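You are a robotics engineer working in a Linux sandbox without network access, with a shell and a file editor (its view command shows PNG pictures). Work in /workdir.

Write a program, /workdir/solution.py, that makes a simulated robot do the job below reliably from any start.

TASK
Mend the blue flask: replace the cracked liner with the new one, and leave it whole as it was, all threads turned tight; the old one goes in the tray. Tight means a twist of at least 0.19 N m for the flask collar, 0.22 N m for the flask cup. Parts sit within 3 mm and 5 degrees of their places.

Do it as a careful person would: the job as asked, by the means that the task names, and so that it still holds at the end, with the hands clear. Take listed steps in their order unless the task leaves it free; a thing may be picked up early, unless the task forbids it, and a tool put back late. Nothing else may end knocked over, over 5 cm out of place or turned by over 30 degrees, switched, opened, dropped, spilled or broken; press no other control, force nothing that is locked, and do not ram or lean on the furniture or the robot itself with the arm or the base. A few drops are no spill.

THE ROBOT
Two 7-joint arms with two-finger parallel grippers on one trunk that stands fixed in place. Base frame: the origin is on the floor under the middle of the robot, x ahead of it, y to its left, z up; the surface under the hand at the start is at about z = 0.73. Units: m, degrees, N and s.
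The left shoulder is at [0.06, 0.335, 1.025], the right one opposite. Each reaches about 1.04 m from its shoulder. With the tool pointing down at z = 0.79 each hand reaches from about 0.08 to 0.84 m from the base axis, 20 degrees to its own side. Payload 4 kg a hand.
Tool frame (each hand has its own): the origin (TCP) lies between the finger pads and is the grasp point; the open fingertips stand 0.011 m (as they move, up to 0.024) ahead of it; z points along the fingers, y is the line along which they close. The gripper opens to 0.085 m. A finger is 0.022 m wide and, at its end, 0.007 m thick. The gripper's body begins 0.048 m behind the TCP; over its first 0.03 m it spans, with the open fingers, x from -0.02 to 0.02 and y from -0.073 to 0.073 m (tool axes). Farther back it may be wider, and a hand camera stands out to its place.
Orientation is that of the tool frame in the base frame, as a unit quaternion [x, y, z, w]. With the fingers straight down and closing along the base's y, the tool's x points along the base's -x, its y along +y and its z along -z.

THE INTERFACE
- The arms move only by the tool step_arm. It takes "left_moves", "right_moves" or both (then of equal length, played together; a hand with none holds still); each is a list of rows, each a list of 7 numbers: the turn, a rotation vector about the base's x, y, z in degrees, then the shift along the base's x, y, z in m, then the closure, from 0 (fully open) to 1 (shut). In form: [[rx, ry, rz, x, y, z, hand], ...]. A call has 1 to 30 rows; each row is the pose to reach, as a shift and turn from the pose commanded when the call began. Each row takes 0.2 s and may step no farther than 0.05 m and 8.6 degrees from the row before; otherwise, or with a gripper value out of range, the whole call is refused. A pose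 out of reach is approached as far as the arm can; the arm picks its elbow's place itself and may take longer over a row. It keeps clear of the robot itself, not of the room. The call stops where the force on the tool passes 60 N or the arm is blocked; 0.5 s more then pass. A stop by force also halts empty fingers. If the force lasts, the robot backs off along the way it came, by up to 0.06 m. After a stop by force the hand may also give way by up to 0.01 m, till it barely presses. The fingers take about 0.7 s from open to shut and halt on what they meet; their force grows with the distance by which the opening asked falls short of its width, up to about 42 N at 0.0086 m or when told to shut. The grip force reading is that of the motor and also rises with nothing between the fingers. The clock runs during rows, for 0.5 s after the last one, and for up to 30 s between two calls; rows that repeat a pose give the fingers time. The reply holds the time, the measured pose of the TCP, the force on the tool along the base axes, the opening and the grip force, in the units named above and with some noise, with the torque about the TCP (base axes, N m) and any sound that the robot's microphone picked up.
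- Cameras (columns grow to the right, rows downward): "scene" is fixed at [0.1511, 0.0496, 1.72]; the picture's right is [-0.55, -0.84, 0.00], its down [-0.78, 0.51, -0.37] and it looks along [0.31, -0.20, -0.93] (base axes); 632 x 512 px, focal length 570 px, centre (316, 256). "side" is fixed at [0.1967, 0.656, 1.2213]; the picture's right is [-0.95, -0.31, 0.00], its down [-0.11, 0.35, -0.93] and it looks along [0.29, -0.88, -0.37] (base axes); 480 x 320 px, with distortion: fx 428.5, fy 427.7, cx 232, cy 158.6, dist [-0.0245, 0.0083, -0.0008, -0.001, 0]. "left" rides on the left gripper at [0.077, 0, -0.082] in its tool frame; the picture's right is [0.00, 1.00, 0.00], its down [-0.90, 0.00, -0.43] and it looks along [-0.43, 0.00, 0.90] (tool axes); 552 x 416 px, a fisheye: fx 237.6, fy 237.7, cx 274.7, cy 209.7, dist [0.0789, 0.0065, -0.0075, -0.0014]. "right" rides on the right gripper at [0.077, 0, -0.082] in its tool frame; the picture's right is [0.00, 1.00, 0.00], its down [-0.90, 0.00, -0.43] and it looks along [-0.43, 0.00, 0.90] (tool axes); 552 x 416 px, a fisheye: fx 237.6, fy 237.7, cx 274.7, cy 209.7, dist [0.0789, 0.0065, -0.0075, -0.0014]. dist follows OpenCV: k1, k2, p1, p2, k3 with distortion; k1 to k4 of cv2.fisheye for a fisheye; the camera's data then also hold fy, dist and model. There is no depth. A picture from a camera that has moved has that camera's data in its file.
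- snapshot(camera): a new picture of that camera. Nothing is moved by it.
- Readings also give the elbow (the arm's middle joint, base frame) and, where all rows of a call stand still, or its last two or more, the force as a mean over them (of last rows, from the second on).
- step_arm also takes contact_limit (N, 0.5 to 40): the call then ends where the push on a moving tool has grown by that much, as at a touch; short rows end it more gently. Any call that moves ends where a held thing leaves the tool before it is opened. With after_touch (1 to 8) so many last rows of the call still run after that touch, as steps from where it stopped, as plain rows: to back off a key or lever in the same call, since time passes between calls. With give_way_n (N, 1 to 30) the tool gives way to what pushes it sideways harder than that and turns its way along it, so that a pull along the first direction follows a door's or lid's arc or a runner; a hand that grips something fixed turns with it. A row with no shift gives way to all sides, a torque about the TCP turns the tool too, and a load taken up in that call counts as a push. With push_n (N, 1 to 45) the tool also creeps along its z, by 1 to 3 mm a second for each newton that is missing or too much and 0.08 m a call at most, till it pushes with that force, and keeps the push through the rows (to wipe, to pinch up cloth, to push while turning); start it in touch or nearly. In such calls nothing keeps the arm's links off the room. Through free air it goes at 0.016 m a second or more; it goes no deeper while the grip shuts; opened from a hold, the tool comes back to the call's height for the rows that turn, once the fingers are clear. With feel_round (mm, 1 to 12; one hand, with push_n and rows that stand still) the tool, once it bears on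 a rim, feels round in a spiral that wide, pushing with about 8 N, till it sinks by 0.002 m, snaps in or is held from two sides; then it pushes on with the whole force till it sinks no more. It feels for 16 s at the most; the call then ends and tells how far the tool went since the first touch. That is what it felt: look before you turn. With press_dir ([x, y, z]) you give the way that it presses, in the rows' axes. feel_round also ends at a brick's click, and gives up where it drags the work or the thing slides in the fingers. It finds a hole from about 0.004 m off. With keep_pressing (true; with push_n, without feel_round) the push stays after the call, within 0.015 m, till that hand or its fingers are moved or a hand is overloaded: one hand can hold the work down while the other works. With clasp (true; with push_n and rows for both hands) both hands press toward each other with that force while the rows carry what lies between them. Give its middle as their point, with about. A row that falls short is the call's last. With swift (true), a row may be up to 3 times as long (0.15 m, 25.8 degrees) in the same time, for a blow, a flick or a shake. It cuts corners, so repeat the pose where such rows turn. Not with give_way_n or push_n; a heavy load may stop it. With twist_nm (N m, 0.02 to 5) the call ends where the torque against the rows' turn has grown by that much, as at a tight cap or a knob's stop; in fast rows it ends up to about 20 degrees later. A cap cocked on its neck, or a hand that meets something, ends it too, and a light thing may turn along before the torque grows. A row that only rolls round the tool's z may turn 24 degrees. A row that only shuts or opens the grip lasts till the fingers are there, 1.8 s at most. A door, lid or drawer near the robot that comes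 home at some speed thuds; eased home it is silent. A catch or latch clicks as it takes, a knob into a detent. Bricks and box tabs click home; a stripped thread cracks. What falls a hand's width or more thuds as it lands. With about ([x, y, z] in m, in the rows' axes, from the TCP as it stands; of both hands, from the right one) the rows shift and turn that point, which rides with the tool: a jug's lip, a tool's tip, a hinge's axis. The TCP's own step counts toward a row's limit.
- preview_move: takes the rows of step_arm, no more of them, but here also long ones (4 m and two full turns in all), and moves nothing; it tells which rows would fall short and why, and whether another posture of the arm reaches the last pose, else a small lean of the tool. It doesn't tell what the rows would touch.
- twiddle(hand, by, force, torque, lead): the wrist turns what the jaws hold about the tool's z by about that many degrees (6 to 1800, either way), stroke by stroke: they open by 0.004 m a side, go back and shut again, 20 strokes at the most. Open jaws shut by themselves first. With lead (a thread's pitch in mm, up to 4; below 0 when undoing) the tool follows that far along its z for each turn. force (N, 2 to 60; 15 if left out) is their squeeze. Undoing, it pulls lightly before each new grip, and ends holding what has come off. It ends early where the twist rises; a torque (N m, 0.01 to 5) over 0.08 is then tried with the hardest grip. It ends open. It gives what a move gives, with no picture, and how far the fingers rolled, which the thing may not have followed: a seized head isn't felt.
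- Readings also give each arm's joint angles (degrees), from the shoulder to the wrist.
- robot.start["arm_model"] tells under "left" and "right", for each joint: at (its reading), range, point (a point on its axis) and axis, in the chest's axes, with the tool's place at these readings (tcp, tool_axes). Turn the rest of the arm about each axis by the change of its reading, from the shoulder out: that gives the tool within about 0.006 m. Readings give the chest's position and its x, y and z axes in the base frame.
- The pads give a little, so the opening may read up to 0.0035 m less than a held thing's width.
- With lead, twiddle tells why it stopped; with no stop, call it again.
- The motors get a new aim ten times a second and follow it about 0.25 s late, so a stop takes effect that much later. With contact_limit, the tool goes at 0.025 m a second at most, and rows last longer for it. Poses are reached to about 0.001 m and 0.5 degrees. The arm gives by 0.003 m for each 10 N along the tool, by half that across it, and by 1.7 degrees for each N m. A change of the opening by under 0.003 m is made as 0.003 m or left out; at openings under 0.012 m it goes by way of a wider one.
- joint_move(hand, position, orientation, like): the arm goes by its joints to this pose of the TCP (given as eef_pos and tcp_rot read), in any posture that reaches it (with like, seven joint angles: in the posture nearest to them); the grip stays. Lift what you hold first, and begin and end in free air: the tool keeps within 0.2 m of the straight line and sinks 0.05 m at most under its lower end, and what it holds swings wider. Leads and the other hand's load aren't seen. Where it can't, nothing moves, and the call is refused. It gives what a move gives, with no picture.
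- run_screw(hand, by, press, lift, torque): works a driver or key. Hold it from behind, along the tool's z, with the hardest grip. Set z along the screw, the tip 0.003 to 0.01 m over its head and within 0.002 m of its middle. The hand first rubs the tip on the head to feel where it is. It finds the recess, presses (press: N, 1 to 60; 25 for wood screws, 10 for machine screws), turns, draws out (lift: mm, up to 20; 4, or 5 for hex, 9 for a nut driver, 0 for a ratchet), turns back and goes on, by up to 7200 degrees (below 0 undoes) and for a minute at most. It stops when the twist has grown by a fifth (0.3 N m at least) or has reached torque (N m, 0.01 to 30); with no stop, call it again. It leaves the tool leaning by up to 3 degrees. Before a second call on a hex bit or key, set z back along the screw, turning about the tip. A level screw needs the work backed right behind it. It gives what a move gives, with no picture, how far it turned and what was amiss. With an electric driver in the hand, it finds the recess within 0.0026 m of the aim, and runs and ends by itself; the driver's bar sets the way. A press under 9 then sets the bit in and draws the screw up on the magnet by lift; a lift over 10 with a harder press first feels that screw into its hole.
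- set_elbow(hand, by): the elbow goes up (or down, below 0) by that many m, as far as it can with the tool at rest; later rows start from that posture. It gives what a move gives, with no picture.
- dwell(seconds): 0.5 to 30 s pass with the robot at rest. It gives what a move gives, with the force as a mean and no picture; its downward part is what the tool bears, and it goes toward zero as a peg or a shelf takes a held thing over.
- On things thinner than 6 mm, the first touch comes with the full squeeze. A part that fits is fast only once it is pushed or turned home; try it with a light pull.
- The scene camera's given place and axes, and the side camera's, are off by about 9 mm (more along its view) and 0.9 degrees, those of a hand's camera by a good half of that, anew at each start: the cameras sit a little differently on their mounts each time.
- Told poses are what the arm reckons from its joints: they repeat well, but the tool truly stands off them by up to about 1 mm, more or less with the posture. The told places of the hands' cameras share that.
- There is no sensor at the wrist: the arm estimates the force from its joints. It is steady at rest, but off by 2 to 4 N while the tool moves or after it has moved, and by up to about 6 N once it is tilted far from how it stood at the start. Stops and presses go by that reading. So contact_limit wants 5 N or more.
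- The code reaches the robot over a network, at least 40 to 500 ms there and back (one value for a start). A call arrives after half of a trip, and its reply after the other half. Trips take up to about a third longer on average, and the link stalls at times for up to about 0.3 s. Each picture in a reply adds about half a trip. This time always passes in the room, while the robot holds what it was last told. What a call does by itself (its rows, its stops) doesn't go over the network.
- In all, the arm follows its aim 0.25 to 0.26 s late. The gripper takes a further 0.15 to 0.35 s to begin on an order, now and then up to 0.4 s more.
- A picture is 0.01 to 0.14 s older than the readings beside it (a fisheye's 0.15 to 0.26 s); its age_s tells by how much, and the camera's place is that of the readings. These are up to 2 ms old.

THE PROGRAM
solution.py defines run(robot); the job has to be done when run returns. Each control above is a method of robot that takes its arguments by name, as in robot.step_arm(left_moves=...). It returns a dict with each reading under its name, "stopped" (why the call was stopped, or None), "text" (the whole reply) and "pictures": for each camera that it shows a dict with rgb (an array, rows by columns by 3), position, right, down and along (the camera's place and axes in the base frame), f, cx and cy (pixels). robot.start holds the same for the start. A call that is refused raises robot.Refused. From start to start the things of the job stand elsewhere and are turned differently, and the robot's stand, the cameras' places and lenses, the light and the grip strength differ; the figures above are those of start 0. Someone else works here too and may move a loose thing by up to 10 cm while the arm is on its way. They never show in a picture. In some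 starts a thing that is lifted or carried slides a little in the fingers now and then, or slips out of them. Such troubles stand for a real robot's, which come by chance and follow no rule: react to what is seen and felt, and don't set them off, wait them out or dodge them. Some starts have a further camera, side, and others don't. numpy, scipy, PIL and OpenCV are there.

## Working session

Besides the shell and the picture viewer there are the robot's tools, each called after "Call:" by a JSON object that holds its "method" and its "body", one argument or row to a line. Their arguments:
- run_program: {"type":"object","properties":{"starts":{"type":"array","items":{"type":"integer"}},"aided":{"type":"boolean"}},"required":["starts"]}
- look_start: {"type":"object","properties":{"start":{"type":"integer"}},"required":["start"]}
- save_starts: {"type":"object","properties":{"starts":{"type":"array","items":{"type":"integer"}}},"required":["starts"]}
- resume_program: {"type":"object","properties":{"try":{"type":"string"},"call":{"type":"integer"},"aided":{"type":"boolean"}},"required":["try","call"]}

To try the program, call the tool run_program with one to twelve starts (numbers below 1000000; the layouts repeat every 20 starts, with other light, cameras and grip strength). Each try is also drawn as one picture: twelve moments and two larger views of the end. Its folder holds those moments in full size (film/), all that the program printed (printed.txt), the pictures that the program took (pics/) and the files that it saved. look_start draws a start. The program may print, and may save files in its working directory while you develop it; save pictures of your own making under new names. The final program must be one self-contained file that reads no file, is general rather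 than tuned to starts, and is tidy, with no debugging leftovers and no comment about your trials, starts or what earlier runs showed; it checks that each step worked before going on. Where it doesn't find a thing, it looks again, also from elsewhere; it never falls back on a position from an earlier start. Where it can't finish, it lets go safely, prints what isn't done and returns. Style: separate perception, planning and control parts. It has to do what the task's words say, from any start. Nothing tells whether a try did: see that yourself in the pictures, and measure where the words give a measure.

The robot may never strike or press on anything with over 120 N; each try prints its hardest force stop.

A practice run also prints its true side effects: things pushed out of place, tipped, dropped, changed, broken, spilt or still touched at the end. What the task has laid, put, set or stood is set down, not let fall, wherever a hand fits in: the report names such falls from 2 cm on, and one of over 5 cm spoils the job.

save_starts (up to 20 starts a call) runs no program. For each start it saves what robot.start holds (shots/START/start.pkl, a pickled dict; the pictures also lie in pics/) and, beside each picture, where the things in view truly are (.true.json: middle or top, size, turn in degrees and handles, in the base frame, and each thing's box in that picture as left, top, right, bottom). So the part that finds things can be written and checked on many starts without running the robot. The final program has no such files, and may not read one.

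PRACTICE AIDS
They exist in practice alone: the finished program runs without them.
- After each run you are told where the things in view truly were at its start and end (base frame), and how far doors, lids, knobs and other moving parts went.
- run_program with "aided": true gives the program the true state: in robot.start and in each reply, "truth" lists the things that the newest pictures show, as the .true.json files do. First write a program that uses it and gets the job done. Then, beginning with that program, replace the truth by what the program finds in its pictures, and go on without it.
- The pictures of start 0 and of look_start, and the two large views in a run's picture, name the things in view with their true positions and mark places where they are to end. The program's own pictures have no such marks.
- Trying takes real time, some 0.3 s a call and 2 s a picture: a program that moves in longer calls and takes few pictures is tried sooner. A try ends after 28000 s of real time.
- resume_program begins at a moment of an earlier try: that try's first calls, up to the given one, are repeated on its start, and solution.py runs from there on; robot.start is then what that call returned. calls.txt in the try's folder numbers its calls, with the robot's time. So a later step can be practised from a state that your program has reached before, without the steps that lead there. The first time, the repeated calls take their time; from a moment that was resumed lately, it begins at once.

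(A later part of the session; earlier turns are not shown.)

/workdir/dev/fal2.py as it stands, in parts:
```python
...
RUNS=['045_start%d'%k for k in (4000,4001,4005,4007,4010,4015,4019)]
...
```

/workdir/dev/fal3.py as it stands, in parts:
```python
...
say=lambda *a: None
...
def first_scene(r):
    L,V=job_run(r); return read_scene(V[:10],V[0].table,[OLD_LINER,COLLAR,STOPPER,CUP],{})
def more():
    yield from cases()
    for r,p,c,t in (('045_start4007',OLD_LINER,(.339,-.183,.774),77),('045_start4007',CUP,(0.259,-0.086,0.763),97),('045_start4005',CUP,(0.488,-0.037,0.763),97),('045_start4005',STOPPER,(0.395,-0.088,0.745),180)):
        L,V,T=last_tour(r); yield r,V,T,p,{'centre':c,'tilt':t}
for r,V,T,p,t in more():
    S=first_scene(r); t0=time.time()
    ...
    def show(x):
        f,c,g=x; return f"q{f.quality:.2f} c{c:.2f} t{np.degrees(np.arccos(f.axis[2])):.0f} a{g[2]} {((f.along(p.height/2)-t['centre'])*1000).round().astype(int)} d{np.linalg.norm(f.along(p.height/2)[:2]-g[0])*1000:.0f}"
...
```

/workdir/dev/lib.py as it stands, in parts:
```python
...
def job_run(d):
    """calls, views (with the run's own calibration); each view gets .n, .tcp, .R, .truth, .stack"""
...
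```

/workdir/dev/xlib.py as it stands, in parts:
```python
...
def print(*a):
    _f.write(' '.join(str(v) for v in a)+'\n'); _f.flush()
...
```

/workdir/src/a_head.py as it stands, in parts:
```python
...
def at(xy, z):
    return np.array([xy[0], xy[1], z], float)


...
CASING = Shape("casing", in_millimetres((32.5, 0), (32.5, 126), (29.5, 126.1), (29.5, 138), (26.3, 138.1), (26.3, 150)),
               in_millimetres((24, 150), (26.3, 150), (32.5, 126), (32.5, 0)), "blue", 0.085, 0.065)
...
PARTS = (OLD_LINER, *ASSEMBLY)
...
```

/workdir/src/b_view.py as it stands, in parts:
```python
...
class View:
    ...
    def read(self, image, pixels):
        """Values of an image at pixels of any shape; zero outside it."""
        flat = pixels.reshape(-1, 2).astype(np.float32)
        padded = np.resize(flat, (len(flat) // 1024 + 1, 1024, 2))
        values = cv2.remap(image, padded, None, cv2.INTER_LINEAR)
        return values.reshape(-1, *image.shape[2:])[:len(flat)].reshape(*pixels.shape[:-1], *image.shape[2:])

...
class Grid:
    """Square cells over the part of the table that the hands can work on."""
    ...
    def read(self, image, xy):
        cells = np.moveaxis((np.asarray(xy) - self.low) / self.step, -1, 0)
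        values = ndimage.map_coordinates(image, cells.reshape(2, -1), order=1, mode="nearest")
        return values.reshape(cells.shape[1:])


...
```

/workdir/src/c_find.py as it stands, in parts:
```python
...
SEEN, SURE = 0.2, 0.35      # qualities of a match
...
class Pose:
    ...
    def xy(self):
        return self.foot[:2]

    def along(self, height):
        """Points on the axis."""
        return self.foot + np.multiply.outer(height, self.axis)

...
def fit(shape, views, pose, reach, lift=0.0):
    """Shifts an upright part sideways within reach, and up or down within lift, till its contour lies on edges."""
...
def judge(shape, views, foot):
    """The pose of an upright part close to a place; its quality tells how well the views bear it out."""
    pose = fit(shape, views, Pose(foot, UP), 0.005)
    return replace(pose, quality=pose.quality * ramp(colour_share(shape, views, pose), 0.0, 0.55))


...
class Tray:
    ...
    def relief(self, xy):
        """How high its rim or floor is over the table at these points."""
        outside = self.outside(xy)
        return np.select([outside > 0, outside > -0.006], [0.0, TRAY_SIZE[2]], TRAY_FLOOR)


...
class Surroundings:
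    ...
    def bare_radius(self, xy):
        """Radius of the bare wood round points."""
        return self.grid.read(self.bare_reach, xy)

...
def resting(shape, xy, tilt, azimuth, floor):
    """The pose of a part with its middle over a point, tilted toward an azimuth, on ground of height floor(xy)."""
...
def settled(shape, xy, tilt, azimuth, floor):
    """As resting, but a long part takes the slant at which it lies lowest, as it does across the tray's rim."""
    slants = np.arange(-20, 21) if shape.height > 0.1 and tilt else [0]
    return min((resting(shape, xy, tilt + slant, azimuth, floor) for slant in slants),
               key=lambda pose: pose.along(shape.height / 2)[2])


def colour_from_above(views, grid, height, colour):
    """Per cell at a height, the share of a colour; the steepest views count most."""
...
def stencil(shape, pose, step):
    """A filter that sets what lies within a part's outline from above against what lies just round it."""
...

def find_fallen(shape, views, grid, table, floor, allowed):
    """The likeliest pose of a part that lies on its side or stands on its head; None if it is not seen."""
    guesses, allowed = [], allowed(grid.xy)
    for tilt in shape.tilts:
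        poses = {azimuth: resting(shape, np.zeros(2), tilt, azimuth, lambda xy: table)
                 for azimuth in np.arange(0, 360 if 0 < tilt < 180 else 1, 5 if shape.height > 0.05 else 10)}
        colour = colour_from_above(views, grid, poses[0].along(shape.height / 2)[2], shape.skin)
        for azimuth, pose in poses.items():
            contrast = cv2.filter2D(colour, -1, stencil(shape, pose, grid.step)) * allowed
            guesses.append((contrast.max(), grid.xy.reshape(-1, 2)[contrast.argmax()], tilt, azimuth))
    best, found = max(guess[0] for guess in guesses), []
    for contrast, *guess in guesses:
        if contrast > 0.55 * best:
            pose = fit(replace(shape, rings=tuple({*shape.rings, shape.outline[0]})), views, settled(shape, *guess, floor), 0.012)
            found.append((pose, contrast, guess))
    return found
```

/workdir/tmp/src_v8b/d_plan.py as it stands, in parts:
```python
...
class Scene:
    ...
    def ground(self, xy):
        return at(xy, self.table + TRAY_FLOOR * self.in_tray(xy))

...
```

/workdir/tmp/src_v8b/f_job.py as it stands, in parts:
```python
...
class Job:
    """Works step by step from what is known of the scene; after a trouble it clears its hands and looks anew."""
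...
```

View /workdir/tmp/m.png

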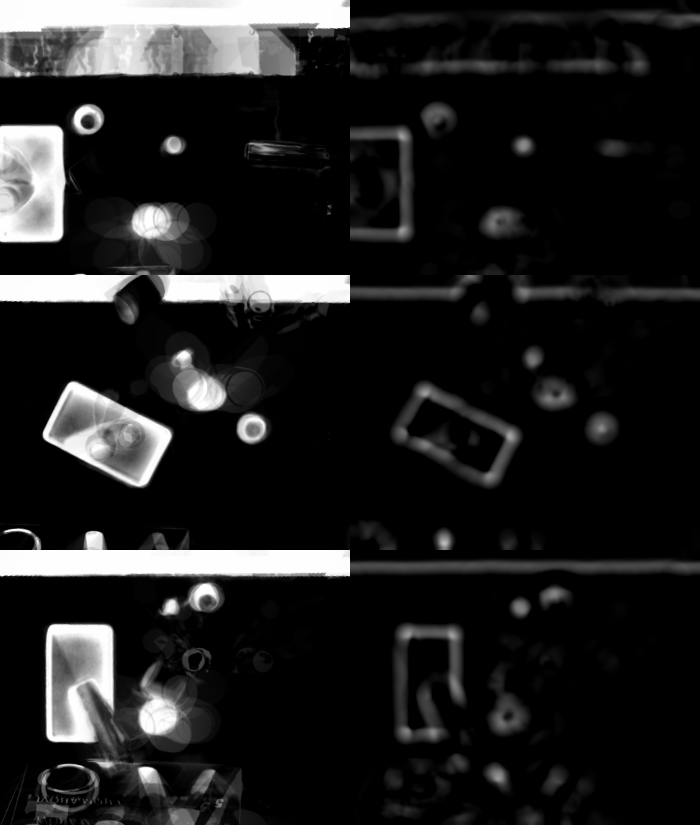

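```bash
cd /workdir && python - <<'E'
def sub(f,a,b):
    s=open(f).read(); assert s.count(a)==1,(f,a,s.count(a)); open(f,'w').write(s.replace(a,b))
C='src/c_find.py'
s=open(C).read()
s=s[:s.index('def find_fallen(')]+'''def guess_fallen(shape, views, grid, table, tilt, allowed):
    """The places and azimuths at which the colour suits the outline of a part at a tilt, best first."""
    azimuths = np.arange(0, 360 if 0 < tilt < 180 else 1, 5 if shape.height > 0.1 else 10)
    poses = [resting(shape, np.zeros(2), tilt, azimuth, lambda xy: table) for azimuth in azimuths]
    colour = colour_from_above(views, grid, poses[0].along(shape.height / 2)[2], shape.skin)
    contrast = np.array([cv2.filter2D(colour, -1, stencil(shape, pose, grid.step)) for pose in poses]) * allowed
    peaks = (contrast == ndimage.maximum_filter(contrast, (1, 21, 21))) & (contrast > max(0.5 * contrast.max(), 0.04))
    return [(grid.xy[i, j], tilt, azimuths[k]) for k, i, j in np.argwhere(peaks)[np.argsort(-contrast[peaks])]]


def judge_fallen(shape, views, pose):
    """Like judge, for a part in any pose, whose foot may show."""
    return fit(replace(shape, rings=tuple({*shape.rings, shape.outline[0]})), views, pose, 0.012)


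def find_fallen(shape, views, table, floor, allowed):
    """The likeliest pose of a part that lies on its side or stands on its head; None if it is not seen."""
    grid = Grid(0.002)
    found = [judge_fallen(shape, views, settled(shape, *guess, floor)) for tilt in shape.tilts
             for guess in guess_fallen(shape, views, grid, table, tilt, allowed(grid.xy))[:80]]
    say('fallen', shape.name, len(found), [(round(p.quality, 2), p.along(shape.height / 2).round(3).tolist(), round(np.degrees(np.arccos(p.axis[2]))), round(np.degrees(np.arctan2(p.axis[1], p.axis[0])))) for p in sorted(found, key=lambda p: -p.quality)[:3]])
    return max((pose for pose in found if pose.quality > SEEN), key=lambda pose: pose.quality, default=None)
'''
open(C,'w').write(s)
s=open('dev/fal3.py').read().split('for r,V,T,p,t in more()')[0]
open('dev/fal3.py','w').write(s+'''
def one(x):
    r,V,T,p,t=x; S=first_scene(r); t0=time.time()
    f=find_fallen(p,V,S.table,lambda xy:S.table+S.tray.relief(xy),lambda xy:S.surroundings.bare_radius(xy)>0)
    u=judge(p,V,at(t['centre'],S.table))
    print(r,p.name,t['tilt'],f and f"q{f.quality:.2f} t{np.degrees(np.arccos(f.axis[2])):.0f} {((f.along(p.height/2)-t['centre'])*1000).round().astype(int)}",f'upright {u.quality:.2f}',f'{time.time()-t0:.1f}s',flush=True)
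if 'lib' not in sys.argv:
    for x in more(): one(x)
''')
E
python dev/fal3.py; nproc
cat > tmp/ups.py <<'E'
import sys; sys.argv.append('lib')
exec(open('/workdir/dev/fal3.py').read())
for r in RUNS[:5]:
    if r.endswith('4015'): continue
    L,V=job_run(r); V=[v for v in V if 'tour' in v.stack][10:20]; T={}
    for v in V: T.update(v.truth)
    S=first_scene(r); out=[]
    for p in PARTS:
        if p.name not in T: continue
        c=np.array(T[p.name]['centre']); u=judge(p,V,S.ground(c[:2]))
        others=[np.array(T[q.name]['centre'][:2]) for q in (*PARTS,CASING) if q is not p and q.name in T]
        f=find_fallen(p,V,S.table,lambda xy:S.table+S.tray.relief(xy),lambda xy:(S.surroundings.bare_radius(xy)>0)&np.all([np.linalg.norm(xy-o,axis=-1)>.04 for o in others],0))
        out.append(f"{p.name} {u.quality:.2f}/"+(f"{f.quality:.2f} t{np.degrees(np.arccos(f.axis[2])):.0f} d{np.linalg.norm(f.along(p.height/2)[:2]-c[:2]):.2f}" if f else '-'))
    print(r,*out,sep=' | ',flush=True)
E
python tmp/ups.py
```

```text
045_start4000 new liner 89 q0.28 t90 [-1  0  2] upright 0.06 3.9s
045_start4000 collar 180 q0.28 t119 [-1 -2 10] upright 0.21 11.6s
045_start4000 cup 97 q0.56 t96 [0 0 0] upright 0.15 5.2s
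045_start4001 stopper 60 q0.35 t60 [-1  2  3] upright 0.26 4.9s
045_start4010 collar 180 q0.44 t180 [ 1 -1  2] upright 0.21 11.2s
045_start4010 stopper 60 q0.30 t60 [ 2 -1  3] upright 0.21 4.8s
045_start4010 cup 97 q0.60 t96 [1 1 1] upright 0.08 5.3s
045_start4015 new liner 91 q0.32 t90 [-1  1  1] upright 0.03 3.8s
045_start4019 cracked liner 77 q0.32 t77 [0 0 1] upright 0.03 6.2s
045_start4019 collar 180 q0.40 t180 [-1  0  1] upright 0.14 11.5s
045_start4019 stopper 60 q0.35 t60 [-1  0  2] upright 0.29 4.4s
045_start4019 cup 97 q0.37 t96 [ 0 -1 -1] upright 0.15 5.2s
045_start4007 cracked liner 77 q0.30 t78 [0 0 3] upright 0.11 4.1s
045_start4007 cup 97 q0.44 t96 [-1  0  0] upright 0.13 5.4s
045_start4005 cup 97 q0.42 t96 [ 2  4 -2] upright 0.11 6.0s
045_start4005 stopper 180 q0.40 t180 [0 1 0] upright 0.01 5.1s
2
045_start4000 | cracked liner 0.38/- | new liner 0.36/0.22 t90 d0.60 | collar 0.38/0.24 t180 d0.00 | stopper 0.55/0.33 t60 d0.00 | cup 0.54/0.22 t180 d0.01
045_start4001 | cracked liner 0.36/- | new liner 0.33/0.21 t90 d0.52 | collar 0.42/0.27 t180 d0.01 | stopper 0.50/0.34 t60 d0.00 | cup 0.47/0.20 t180 d0.01
045_start4005 | cracked liner 0.38/- | new liner 0.35/0.25 t90 d0.55 | collar 0.42/0.23 t180 d0.01 | stopper 0.53/0.35 t60 d0.00 | cup 0.50/0.22 t180 d0.01
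045_start4007 | cracked liner 0.36/- | new liner 0.34/0.21 t83 d0.28 | collar 0.43/0.22 t180 d0.00 | stopper 0.49/0.36 t60 d0.01 | cup 0.50/0.23 t180 d0.01
045_start4010 | cracked liner 0.39/- | new liner 0.32/0.22 t90 d0.55 | collar 0.44/0.25 t180 d0.01 | stopper 0.53/0.38 t60 d0.01 | cup 0.49/0.22 t180 d0.01
```

```bash
cd /workdir && python - <<'E'
C='src/c_find.py'
s=open(C).read()
s=s[:s.index('def guess_fallen(')]+'''def guess_fallen(shape, views, grid, table, tilt, allowed):
    """Contrast, place and azimuth wherever the colour suits the outline of a part at a tilt, best first."""
    azimuths = np.arange(0, 360 if tilt < 180 else 1, 5 if shape.height > 0.1 else 10)
    poses = [resting(shape, np.zeros(2), tilt, azimuth, lambda xy: table) for azimuth in azimuths]
    colour = colour_from_above(views, grid, poses[0].along(shape.height / 2)[2], shape.skin)
    if tilt == 180:     # the colour then shows as a ring
        colour = cv2.morphologyEx(colour, cv2.MORPH_CLOSE, cv2.getStructuringElement(cv2.MORPH_ELLIPSE, (21, 21)))
    contrast = np.array([cv2.filter2D(colour, -1, stencil(shape, pose, grid.step)) for pose in poses]) * allowed
    peaks = (contrast == ndimage.maximum_filter(contrast, (1, 21, 21))) & (contrast > max(0.5 * contrast.max(), 0.04))
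    return [(contrast[k, i, j], grid.xy[i, j], azimuths[k])
            for k, i, j in np.argwhere(peaks)[np.argsort(-contrast[peaks])[:80]]]


def judge_fallen(shape, views, pose):
    """The pose of a fallen part, whose foot may show, close to a guess."""
    return fit(replace(shape, rings=tuple({*shape.rings, shape.outline[0]})), views, pose, 0.012)


def find_fallen(shape, views, table, floor, allowed):
    """The likeliest pose of a part that lies on its side or stands on its head; None if it is not seen."""
    grid, found = Grid(0.002), []
    for tilt in shape.tilts:
        for contrast, xy, azimuth in guess_fallen(shape, views, grid, table, tilt, allowed(grid.xy)):
            pose = judge_fallen(shape, views, settled(shape, xy, tilt, azimuth, floor))
            found += [(pose.quality * contrast ** 0.3, pose)] if pose.quality > SEEN else []
    say('fallen', shape.name, len(found), [(round(k, 2), round(p.quality, 2), p.along(shape.height / 2).round(3).tolist(), round(np.degrees(np.arccos(p.axis[2]))), round(np.degrees(np.arctan2(p.axis[1], p.axis[0])))) for k, p in sorted(found, key=lambda p: -p[0])[:3]])
    return max(found, key=lambda entry: entry[0], default=(0.0, None))[1]
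'''
s=s.replace("if shape.height > 0.1 and tilt else [0]","if shape.height > 0.1 else [0]")
open(C,'w').write(s)
E
python dev/fal3.py
cat > dev/x_prev.py <<'E'


def _mend(self):
    h = self.right
    for rows in ([[0, 0, 0, 0, 0, -0.1, 0]], [[0, 0, 0, 0, 0, -0.1, 0], [0, 0, 0, 0.6, 0, -0.1, 0], [0, 0, 0, 0, 0, -0.1, 0]], [[0, 0, 0, 0, 0.38, 0, 0]], [[0, 70, 0, 0, 0, 0, 0]], [[0, 0, 100, 0, 0, 0, 0], [0, 0, 200, 0, 0, 0, 0], [0, 0, 300, 0, 0, 0, 0]],
                 [[0, -40, 0, 0, 0, -0.2, 0], [0, -75, 0, 0.1, 0, -0.3, 0]]):
        r = self.rig.robot.preview_move(right_moves=rows)
        print({k: v for k, v in r.items()})
Job.mend = _mend
E
dev/mk.sh dev/x_prev.py
```

```text
045_start4000 new liner 89 q0.28 t90 [-1  0  2] upright 0.06 4.4s
045_start4000 collar 180 q0.44 t180 [0 0 2] upright 0.21 12.8s
045_start4000 cup 97 q0.56 t96 [0 0 0] upright 0.15 6.0s
045_start4001 stopper 60 q0.35 t60 [-1  2  3] upright 0.26 5.4s
045_start4010 collar 180 q0.44 t180 [ 1 -1  2] upright 0.21 12.0s
045_start4010 stopper 60 q0.30 t60 [ 2 -1  3] upright 0.21 5.3s
045_start4010 cup 97 q0.60 t96 [1 1 1] upright 0.08 6.0s
045_start4015 new liner 91 q0.32 t90 [-1  1  1] upright 0.03 4.2s
045_start4019 cracked liner 77 q0.32 t77 [0 0 1] upright 0.03 7.0s
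045_start4019 collar 180 q0.41 t180 [-1  0  1] upright 0.14 12.7s
045_start4019 stopper 60 q0.35 t60 [-1  0  2] upright 0.29 5.1s
045_start4019 cup 97 q0.37 t96 [ 0 -1 -1] upright 0.15 6.0s
045_start4007 cracked liner 77 q0.30 t78 [0 0 3] upright 0.11 4.9s
045_start4007 cup 97 q0.44 t96 [-1  0  0] upright 0.13 6.0s
045_start4005 cup 97 q0.42 t96 [ 2  4 -2] upright 0.11 6.8s
045_start4005 stopper 180 q0.40 t180 [-1  1  0] upright 0.01 6.0s
```

Call:
{"method": "run_program", "body": {
  "starts": [4000],
  "aided": true
}}

```text
start 4000: the program ran to its end; ended at 1 s after 6 calls; force stops 0; side effects: none; picture: runs/046_start4000/film.png
truly, at the start (base frame, m): flask casing middle [0.593, -0.05, 0.805], turned -63.0 degrees; new liner middle [0.469, 0.128, 0.817], turned -103.0 degrees; flask cup middle [0.593, -0.05, 0.896], turned -63.0 degrees; tray top [0.515, -0.29, 0.734], turned -90.0 degrees; tray middle [0.515, -0.29, 0.745], turned -90.0 degrees; lemon box middle [0.565, 0.305, 0.739], turned -4.0 degrees
truly, at the end (base frame, m): flask casing middle [0.593, -0.05, 0.805], turned -63.0 degrees; new liner middle [0.469, 0.128, 0.817], turned -103.0 degrees; flask cup middle [0.593, -0.05, 0.896], turned -63.0 degrees; tray top [0.515, -0.29, 0.734], turned -90.0 degrees; tray middle [0.515, -0.29, 0.745], turned -90.0 degrees; lemon box middle [0.565, 0.305, 0.739], turned -4.0 degrees
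hort: row 1, 2, 3 (row 1: joint 6, 7 at its end (1 is at the shoulder); short by 0.002 m and 28.0 degrees; another posture of the arm reaches the last pose)', 'right hand would fall short': 'row 1, 2, 3 (row 1: joint 6, 7 at its end (1 is at the shoulder); short by 0.002 m and 28.0 degrees; another posture of the arm reaches the last pose)', 'truth': [{'name': 'flask casing', 'centre': [0.593, -0.05, 0.805], 'size': [0.065, 0.065, 0.15], 'yaw': -63.0, 'tilt': 0, 'foot_top_z': [0.73, 0.88]}, {'name': 'new liner', 'centre': [0.469, 0.128, 0.817], 'size': [0.046, 0.046, 0.174], 'yaw': -103.0, 'tilt': 0, 'foot_top_z': [0.73, 0.904]}, {'name': 'flask cup', 'centre': [0.593, -0.05, 0.896], 'size': [0.065, 0.065, 0.08], 'yaw': -63.0, 'tilt': 0, 'foot_top_z': [0.856, 0.936]}, {'name': 'tray', 'top': [0.515, -0.29, 0.734], 'size': [0.124, 0.224], 'yaw': -90.0}, {'name': 'tray', 'centre': [0.515, -0.29, 0.745], 'size': [0.13, 0.23, 0.03], 'yaw': -90.0, 'tilt': 0, 'foot_top_z': [0.73, 0.76]}, {'name': 'lemon box', 'centre': [0.565, 0.305, 0.739], 'size': [0.082, 0.032, 0.018], 'yaw': -4.0, 'tilt': 0, 'foot_top_z': [0.73, 0.748]}], 'pictures': {}}
{'stopped': None, 'text': 'right hand would fall short: row 2 (row 2: joint 4 at its end (1 is at the shoulder); short by 0.132 m and 33.0 degrees; no clear posture reaches the last pose from here; it does with the tool turned by [-4.0, 0.0, -14.0] degrees about the base axes)', 'right hand would fall short': 'row 2 (row 2: joint 4 at its end (1 is at the shoulder); short by 0.132 m and 33.0 degrees; no clear posture reaches the last pose from here; it does with the tool turned by [-4.0, 0.0, -14.0] degrees about the base axes)', 'truth': [{'name': 'flask casing', 'centre': [0.593, -0.05, 0.805], 'size': [0.065, 0.065, 0.15], 'yaw': -63.0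, 'tilt': 0, 'foot_top_z': [0.73, 0.88]}, {'name': 'new liner', 'centre': [0.469, 0.128, 0.817], 'size': [0.046, 0.046, 0.174], 'yaw': -103.0, 'tilt': 0, 'foot_top_z': [0.73, 0.904]}, {'name': 'flask cup', 'centre': [0.593, -0.05, 0.896], 'size': [0.065, 0.065, 0.08], 'yaw': -63.0, 'tilt': 0, 'foot_top_z': [0.856, 0.936]}, {'name': 'tray', 'top': [0.515, -0.29, 0.734], 'size': [0.124, 0.224], 'yaw': -90.0}, {'name': 'tray', 'centre': [0.515, -0.29, 0.745], 'size': [0.13, 0.23, 0.03], 'yaw': -90.0, 'tilt': 0, 'foot_top_z': [0.73, 0.76]}, {'name': 'lemon box', 'centre': [0.565, 0.305, 0.739], 'size': [0.082, 0.032, 0.018], 'yaw': -4.0, 'tilt': 0, 'foot_top_z': [0.73, 0.748]}], 'pictures': {}}
```

```bash
cd /workdir; ls; wc -l src/*.py; ls dev tmp | head -100; cp tmp/final_v4.py solution.py; wc -l solution.py
```

```text
dev
pics
runs
shots
solution.py
src
start0
tmp
  145 src/a_head.py
  235 src/b_view.py
  351 src/c_find.py
  471 src/d_plan.py
  209 src/e_control.py
  535 src/f_job.py
 1946 total
dev:
col.py
e1.py
e10.py
e2.py
e3.py
e4.py
e5.py
e6.py
e7.py
e8.py
e9.py
fal.py
fal2.py
fal3.py
final.py
geo.py
hook.py
jumps.py
lay.py
lib.py
log.txt
margins.py
mk.sh
mont.py
rec.py
replay.py
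s1.py
s2.py
scenes.py
show.py
sim.py
sim2.py
t1.py
t10.py
t11.py
t12.py
t13.py
t14.py
t15.py
t16.py
t17.py
t18.py
t19.py
t2.py
t20.py
t21.py
t22.py
t23.py
t24.py
t25.py
t26.py
t3.py
t30.py
t31.py
t4.py
t40.py
t41.py
t42.py
t43.py
t44.py
t45.py
t46.py
t5.py
t6.py
t7.py
t8.py
t9.py
x1.py
x2.py
x_back.py
x_drop.py
x_fall.py
x_lean.py
x_prev.py
x_snag.py
x_tip.py
x_trouble.py
x_wedge.py
xlib.py

tmp:
a.png
a.txt
b.png
b.txt
bad2_0.pkl
bad2_10.pkl
bad_0_0.pkl
bad_0_1.pkl
bad_0_2.pkl
bad_0_5.pkl
bad_10_0.pkl
bad_10_1.pkl
c.txt
cal.pkl
f.png
final_v1.py
final_v2.py
final_v3.py
1825 solution.py
```

```bash
cd /workdir; cat src/a_head.py; cat src/b_view.py
```

```text
"""Mend the blue flask: swap its cracked liner for the new one and screw it together again.

The left hand holds the casing from the side while the right hand works from above.
The file has five parts: known shapes, perception, planning, control and the job itself.
Lengths are in metres and angles in degrees, in the robot's base frame.
"""
from contextlib import suppress
from copy import copy
from dataclasses import dataclass, replace
from functools import cached_property, partial
from itertools import chain, combinations, islice

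import cv2
import numpy as np
from numpy.lib.stride_tricks import sliding_window_view
from scipy import ndimage
from scipy.spatial.transform import Rotation


def say(*a):
    pass


# ======================================================================================
# Known shapes
# ======================================================================================

TABLE_GUESS = 0.73
UP = np.array([0.0, 0.0, 1.0])
FULL_GAP = 0.085
CAMERA_IN_TOOL = np.array([0.077, 0.0, -0.082])
CAMERA_AXES_IN_TOOL = np.array([[0.0, 1.0, 0.0], [-0.902, 0.0, -0.432], [-0.432, 0.0, 0.902]])


def wrap(angle):
    return (angle + 180.0) % 360.0 - 180.0


def heading(angle):
    return np.array([np.cos(np.radians(angle)), np.sin(np.radians(angle))])


def rotation(vector):
    return Rotation.from_rotvec(vector, degrees=True).as_matrix()


def at(xy, z):
    return np.array([xy[0], xy[1], z], float)


@dataclass(frozen=True)
class Shape:
    """A round part. Its outline and its circular edges (the top one first) are (radius, height over its foot)."""
    name: str
    outline: tuple
    rings: tuple
    colour: str
    grip_height: float = 0.0    # of the tool's centre over the foot
    width: float = 0.0          # where it is gripped
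    seat: float = 0.0           # of its foot over the casing's foot, when it is in place
    pitch: float = 0.0          # of its thread
    tilts: tuple = ()           # of its axis, at which it comes to rest when it has fallen over
    waist: float = 0.0          # how far from its foot it is gripped then
    skin: str = ""              # its colour there

    @property
    def height(self):
        return self.outline[-1][1]

    @property
    def radius(self):
        return max(radius for radius, _ in self.outline)

    @property
    def thread(self):
        """How far over its place the part rests before it is screwed on."""
        return 0.006 if self.pitch else 0.0

    @property
    def turns(self):
        """The angle from the start of its thread to the end."""
        return 360 * self.thread / self.pitch

    def radius_at(self, height):
        radii, heights = np.transpose(self.outline)
        return np.interp(height, heights, radii, left=0.0, right=0.0)


def in_millimetres(*pairs):
    return tuple((a / 1000, b / 1000) for a, b in pairs)


CASING = Shape("casing", in_millimetres((32.5, 0), (32.5, 126), (29.5, 126.1), (29.5, 138), (26.3, 138.1), (26.3, 150)),
               in_millimetres((24, 150), (26.3, 150), (32.5, 126), (32.5, 0)), "blue", 0.085, 0.065)
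BARREL = replace(CASING, outline=CASING.outline[:2], rings=CASING.rings[2:])    # what the cup leaves in view
NEW_LINER = Shape("new liner",
                  in_millimetres((21, 0), (23, 4), (23, 140), (22, 146), (19.5, 151.5), (16.5, 155), (16.5, 174)),
                  in_millimetres((13.3, 174), (16.5, 174), (16.5, 155)), "dark", 0.180, 0.033, 0.008,
                  tilts=(90,), waist=0.105, skin="silver")
OLD_LINER = replace(NEW_LINER, name="cracked liner", skin="bronze")
COLLAR = Shape("collar", in_millimetres((29, 0), (29, 22), (20.3, 31), (20.3, 37.5)),
               in_millimetres((20.3, 37.5), (17.3, 37.5), (29, 22), (29, 0)), "black", 0.026, 0.058, 0.138, 0.003,
               tilts=(90, 119, 180), waist=0.021, skin="black")
STOPPER = Shape("stopper", in_millimetres((12.5, 0), (13, 14.9), (19, 15), (19, 29), (17, 31)),
                in_millimetres((18.3, 30.3), (19, 15)), "red", 0.0345, 0.038, 0.167,
                tilts=(60, 90, 180), waist=0.022, skin="red")
CUP = Shape("cup", in_millimetres((32.5, 0), (32.5, 38), (28.2, 76.5), (27, 79), (25, 80)),
            in_millimetres((27, 79), (32.5, 0)), "cream", 0.046, 0.065, 0.126, 0.004,
            tilts=(96, 180), waist=0.028, skin="cream")
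ASSEMBLY = (NEW_LINER, COLLAR, STOPPER, CUP)
PARTS = (OLD_LINER, *ASSEMBLY)
TRAY_SIZE = np.array([0.23, 0.13, 0.03])
TRAY_FLOOR = 0.004


def flask_shape(parts):
    """The casing with these parts in place, as one shape."""
    parts = [CASING, *parts]
    corners = sorted({round(part.seat + height, 5) for part in parts for _, height in part.outline})
    heights = [corners[0]] + [h + d for h in corners[1:-1] for d in (-1e-6, 1e-6)] + [corners[-1] - 1e-6]
    outline = tuple((max(float(part.radius_at(h - part.seat)) for part in parts), h) for h in heights)
    parts.sort(key=lambda part: -part.seat - part.height)
    rings = tuple((radius, part.seat + height) for part in parts for radius, height in part.rings)
    return Shape("flask", outline, rings, parts[0].colour)


def hand_boxes(gap):
    """The fingers and the palm as boxes (low corner, high corner) in the tool frame, at a finger gap."""
    tip = 0.0245 - 0.0135 * (gap / FULL_GAP) ** 3
    half = gap / 2
    boxes = [((-0.030, -0.040, -0.090), (0.030, 0.040, -0.064))]
    for side in (-1, 1):
        for inner, outer, back, front, width in ((half, half + 0.010, tip - 0.040, tip, 0.011),
                                                 (half + 0.004, half + 0.031, tip - 0.062, tip - 0.040, 0.016),
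                                                 (half / 2 + 0.008, half + 0.031, -0.085, tip - 0.055, 0.020)):
            low, high = sorted((side * inner, side * outer))
            boxes.append(((-width, low, back), (width, high, front)))
    return np.array(boxes)


def box_points(box, step):
    """Points on the faces of a box."""
    axes = [np.linspace(low, high, int(np.ceil((high - low) / step)) + 1) for low, high in zip(*box)]
    points = np.stack(np.meshgrid(*axes, indexing="ij"), -1).reshape(-1, 3)
    return points[(np.isclose(points, box[0]) | np.isclose(points, box[1])).any(1)]


# ======================================================================================
# Perception: pictures and the calibration of the hand cameras
# ======================================================================================

def ramp(value, low, high):
    """0 at low and beyond, 1 at high and beyond."""
    return np.clip((value - low) / (high - low), 0.0, 1.0)


class Camera:
    """What is learnt about a hand camera: how it sits on its mount and how it sees wood."""

    def __init__(self):
        self.mount = np.zeros(6)
        self.wood = np.zeros(2)


class View:
    """One picture of a hand camera, placed in the base frame."""

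    def __init__(self, picture, camera, gap):
        self.picture, self.camera, self.gap = picture, camera, gap
        self.told_origin = np.array(picture["position"], float)
        self.told_axes = Rotation.from_matrix([picture[k] for k in ("right", "down", "along")]).as_matrix()
        self.focal = np.array([picture["f"], picture["fy"]])
        self.centre = np.array([picture["cx"], picture["cy"]])
        self.log = cv2.GaussianBlur(np.log(picture["rgb"].astype(np.float32) + 8), (0, 0), 0.7)
        self.place(camera.mount)

    def place(self, mount):
        self.origin = self.told_origin + mount[3:] @ self.told_axes
        self.axes = rotation(mount[:3]).T @ self.told_axes
        self.clear = self.unhidden()

    def trim(self, shift):
        """Corrects the camera's mount so that what this view shows appears moved by a shift."""
        self.camera.mount[3:] += self.told_axes @ shift
        self.place(self.camera.mount)

    def distort(self, angle):
        return angle * np.polyval([*self.picture["dist"][::-1], 1.0], angle * angle)

    def project(self, points):
        local = (points - self.origin) @ self.axes.T
        spread = np.hypot(local[..., 0], local[..., 1]) + 1e-9
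        angle = np.minimum(np.arctan2(spread, local[..., 2]), 1.45)
        return self.centre + self.focal * local[..., :2] * (self.distort(angle) / spread)[..., None]

    def bearings(self, pixels):
        """Unit rays through pixels, in the camera's own axes."""
        flat = (pixels - self.centre) / self.focal
        spread = np.linalg.norm(flat, axis=-1) + 1e-9
        angles = np.linspace(0, 1.4, 600)
        angle = np.interp(spread, self.distort(angles), angles)
        return np.concatenate([flat * (np.sin(angle) / spread)[..., None], np.cos(angle)[..., None]], -1)

    def read(self, image, pixels):
        """Values of an image at pixels of any shape; zero outside it."""
        flat = pixels.reshape(-1, 2).astype(np.float32)
        padded = np.resize(flat, (len(flat) // 1024 + 1, 1024, 2))
        values = cv2.remap(image, padded, None, cv2.INTER_LINEAR)
        return values.reshape(-1, *image.shape[2:])[:len(flat)].reshape(*pixels.shape[:-1], *image.shape[2:])

    def unhidden(self):
        """1 where the picture shows the room, 0 on the hand's own fingers and outside the lens."""
        mask = np.zeros(self.log.shape[:2], np.uint8)
        cv2.circle(mask, tuple(self.centre.round().astype(int)), 268, 1, -1)
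        for box in hand_boxes(self.gap):
            points = (box_points(box, 0.01) - CAMERA_IN_TOOL) @ CAMERA_AXES_IN_TOOL.T
            pixels = self.project(self.told_origin + points @ self.told_axes)
            cv2.fillConvexPoly(mask, cv2.convexHull(pixels.round().astype(np.int32)), 0)
        return cv2.erode(mask, np.ones((5, 5)), borderValue=0).astype(np.float32)

    def past(self, shape, pose):
        """This view less the pixels that a held part covers."""
        circle = pose.circle()
        points = np.vstack([pose.foot + height * pose.axis + (radius + 0.002) * circle
                            for radius, height in shape.outline])
        view, outline = copy(self), cv2.convexHull(self.project(points).round().astype(np.int32))
        view.clear = cv2.fillConvexPoly(self.clear.copy(), outline, 0)
        return view

    @cached_property
    def chroma(self):
        """Red against green and green against blue."""
        return -np.diff(cv2.GaussianBlur(self.log, (0, 0), 0.8), axis=2)

    @cached_property
    def tones(self):
        """Brightness and two colour differences, for finding edges."""
        mix = np.array([[0.33, 0.34, 0.33], [1.0, -1.0, 0.0], [0.0, 1.0, -1.0]], np.float32)
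        tones = cv2.GaussianBlur(self.picture["rgb"].astype(np.float32) @ mix.T, (0, 0), 0.8)
        return tones * (130 / max(np.percentile(tones[..., 0][self.clear > 0], 80), 30)).astype(np.float32)

    @cached_property
    def colours(self):
        """How much each pixel looks like each material, from 0 to 1."""
        red, yellow = np.moveaxis(self.chroma - self.camera.wood.astype(np.float32), 2, 0)
        wood = ramp(yellow, -0.28, -0.16) * ramp(yellow, 0.30, 0.20) * ramp(abs(red), 0.17, 0.10)
        light = self.log[..., 1]
        shade = light - np.percentile(light[self.clear > 0], 80)
        pale = ramp(yellow, -0.14, -0.24) * ramp(yellow, -0.85, -0.75) * ramp(abs(red + 0.12), 0.26, 0.18)
        return {"wood": wood,
                "blue": ramp(yellow, -0.62, -0.78) * ramp(red, -0.18, -0.30),
                "red": ramp(red, 0.25, 0.45),
                "cream": pale * ramp(yellow + red, -0.72, -0.58) * ramp(shade, -0.9, -0.5),
                "pale": pale,
                "silver": pale * ramp(yellow, -0.3, -0.42),
                "bronze": ramp(yellow, -0.42, -0.32) * ramp(yellow, -0.04, -0.14) * ramp(red, 0.25, 0.15),
                "dull": pale * ramp(shade, 0.25, -0.1),
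                "black": ramp(yellow, -0.15, -0.3) * ramp(shade, -0.4, -0.8),
                "dark": ramp(yellow, -0.1, -0.25) * (0.4 + 0.6 * ramp(shade, -0.4, -1.2))}


class Grid:
    """Square cells over the part of the table that the hands can work on."""

    def __init__(self, step, low=(0.12, -0.66), high=(0.92, 0.66)):
        self.step, self.low = step, np.array(low)
        self.xy = np.stack(np.meshgrid(*[np.arange(a, b, step) for a, b in zip(low, high)], indexing="ij"), -1)

    def points(self, z):
        return np.dstack([self.xy, np.full(self.xy.shape[:2], z)])

    def read(self, image, xy):
        cells = np.moveaxis((np.asarray(xy) - self.low) / self.step, -1, 0)
        values = ndimage.map_coordinates(image, cells.reshape(2, -1), order=1, mode="nearest")
        return values.reshape(cells.shape[1:])


def learn_wood(views):
    """The commonest colour of the table top in the pictures of one camera."""
    points = Grid(0.01, (0.36, -0.3), (0.56, 0.3)).points(TABLE_GUESS)
    samples = []
    for view in views:
        pixels = view.project(points)
        samples.append(view.read(view.chroma, pixels)[view.read(view.clear, pixels) > 0.99])
    samples = np.concatenate(samples)
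    return np.median(samples[samples[:, 1] > np.percentile(samples[:, 1], 45)], axis=0)


def grain_map(view, grid, table):
    """The wood grain as seen from straight above, and where it is seen well."""
    points = grid.points(table)
    pixels = view.project(points)
    light = view.read(view.log.mean(2), pixels)
    near = np.linalg.norm(points - view.origin, axis=2) < 1.55 * (view.origin[2] - table)
    good = ((view.read(view.colours["wood"] * view.clear, pixels) > 0.5) & near).astype(np.float32)
    good = cv2.erode(cv2.medianBlur(good, 5), np.ones((5, 5)))
    mean = cv2.GaussianBlur(light * good, (0, 0), 3.5) / (cv2.GaussianBlur(good, (0, 0), 3.5) + 1e-6)
    return cv2.GaussianBlur(np.clip(light - mean, -0.08, 0.08) * good, (0, 0), 0.7), good


def match_grain(first, second, reach, half=20):
    """Cells of the first grain map, where they lie in the second, and the 2x2 weight of each match."""
    (grain_a, good_a), (grain_b, good_b) = first, second
    shared = cv2.blur(good_a * good_b, (2 * half + 1,) * 2)
    edge, matches = half + reach, []
    for row in range(edge, shared.shape[0] - edge - 1, 3 * half // 2):
        for col in range(edge, shared.shape[1] - edge - 1, 3 * half // 2):
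            if shared[row, col] < 0.75:
                continue
            score = cv2.matchTemplate(grain_b[row - edge:row + edge + 1, col - edge:col + edge + 1],
                                      grain_a[row - half:row + half + 1, col - half:col + half + 1],
                                      cv2.TM_CCORR_NORMED)
            i, j = np.unravel_index(score.argmax(), score.shape)
            if score[i, j] < 0.45 or min(i, j) == 0 or max(i, j) == 2 * reach:
                continue
            s = score[i - 1:i + 2, j - 1:j + 2].astype(float)
            cross = (s[0, 2] + s[2, 0] - s[0, 0] - s[2, 2]) / 4
            curve = np.array([[2 * s[1, 1] - s[0, 1] - s[2, 1], cross], [cross, 2 * s[1, 1] - s[1, 0] - s[1, 2]]])
            if np.linalg.eigvalsh(curve)[0] < 0.01:
                continue
            peak = np.linalg.solve(curve, [(s[2, 1] - s[0, 1]) / 2, (s[1, 2] - s[1, 0]) / 2])
            if abs(peak).max() < 1.5:
                cell = np.array([row, col])
                matches.append((cell, cell + peak + (i - reach, j - reach),
                                np.linalg.cholesky(curve / np.trace(curve) * 2).T))
    return matches


def calibrate(views):
    """Fits the cameras' mounts and the table's height so that the grain agrees between the views.

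    Returns the table's height and the number of grain patches that agree within a millimetre.
    """
    cameras = list({id(view.camera): view.camera for view in views}.values())
    owner = np.array([cameras.index(view.camera) for view in views])
    told_origin = np.array([view.told_origin for view in views])
    told_axes = np.array([view.told_axes for view in views])
    mount_spread = np.array([0.6, 0.6, 0.6, 0.004, 0.004, 0.004])
    pose_spread = np.array([0.04, 0.04, 0.04, 0.0003, 0.0003, 0.0003])
    grid, unknowns = Grid(0.0016), np.zeros(1 + 6 * len(cameras) + 6 * len(views))

    def unpack(x):
        mounts = x[1:1 + 6 * len(cameras)].reshape(-1, 6) * mount_spread
        return TABLE_GUESS + 0.001 * x[0], mounts, mounts[owner] + x[-6 * len(views):].reshape(-1, 6) * pose_spread

    def misfit(x):
        table, _, poses = unpack(x)
        origins = told_origin + np.einsum("ni,nij->nj", poses[:, 3:], told_axes)
        axes = np.einsum("nji,njk->nik", rotation(poses[:, :3]), told_axes)
        rays = np.einsum("mpi,mpij->mpj", bearings, axes[pairs])
        hits = origins[pairs] + rays * ((table - origins[pairs][..., 2]) / rays[..., 2])[..., None]
        return np.einsum("mij,mj->mi", weights, hits[:, 0, :2] - hits[:, 1, :2])

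    for reach in (14, 4):
        table = unpack(unknowns)[0]
        maps = [grain_map(view, grid, table) for view in views]
        pairs, bearings, weights = [], [], []
        for pair in combinations(range(len(views)), 2):
            for *cells, weight in match_grain(maps[pair[0]], maps[pair[1]], reach):
                pairs.append(pair)
                weights.append(weight)
                bearings.append([views[k].bearings(views[k].project(at(grid.low + grid.step * cell, table)))
                                 for k, cell in zip(pair, cells)])
        if len(pairs) < 30:
            return table, 0
        pairs, bearings, weights = np.array(pairs), np.array(bearings), np.array(weights)
        for tolerance in (0.006, 0.002, 0.0008, 0.0005):
            errors = misfit(unknowns)
            trust = 1 / np.sqrt(1 + (errors ** 2).sum(1, keepdims=True) / tolerance ** 2) / (1.5 * tolerance)
            slopes = np.array([((misfit(unknowns + 1e-3 * step) - errors) * trust).ravel() / 1e-3
                               for step in np.eye(len(unknowns))])
            unknowns = unknowns - np.linalg.solve(slopes @ slopes.T + np.eye(len(unknowns)),
                                                  slopes @ (errors * trust).ravel() + unknowns)
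        table, mounts, _ = unpack(unknowns)
        for camera, mount in zip(cameras, mounts):
            camera.mount = mount
        for view in views:
            view.place(view.camera.mount)
    say('calib', len(pairs), np.median(np.linalg.norm(misfit(unknowns), axis=1)) * 1000, unknowns[-6 * len(views):].reshape(-1, 6).std(0))
    return table, int((np.linalg.norm(misfit(unknowns), axis=1) < 0.001).sum())
```

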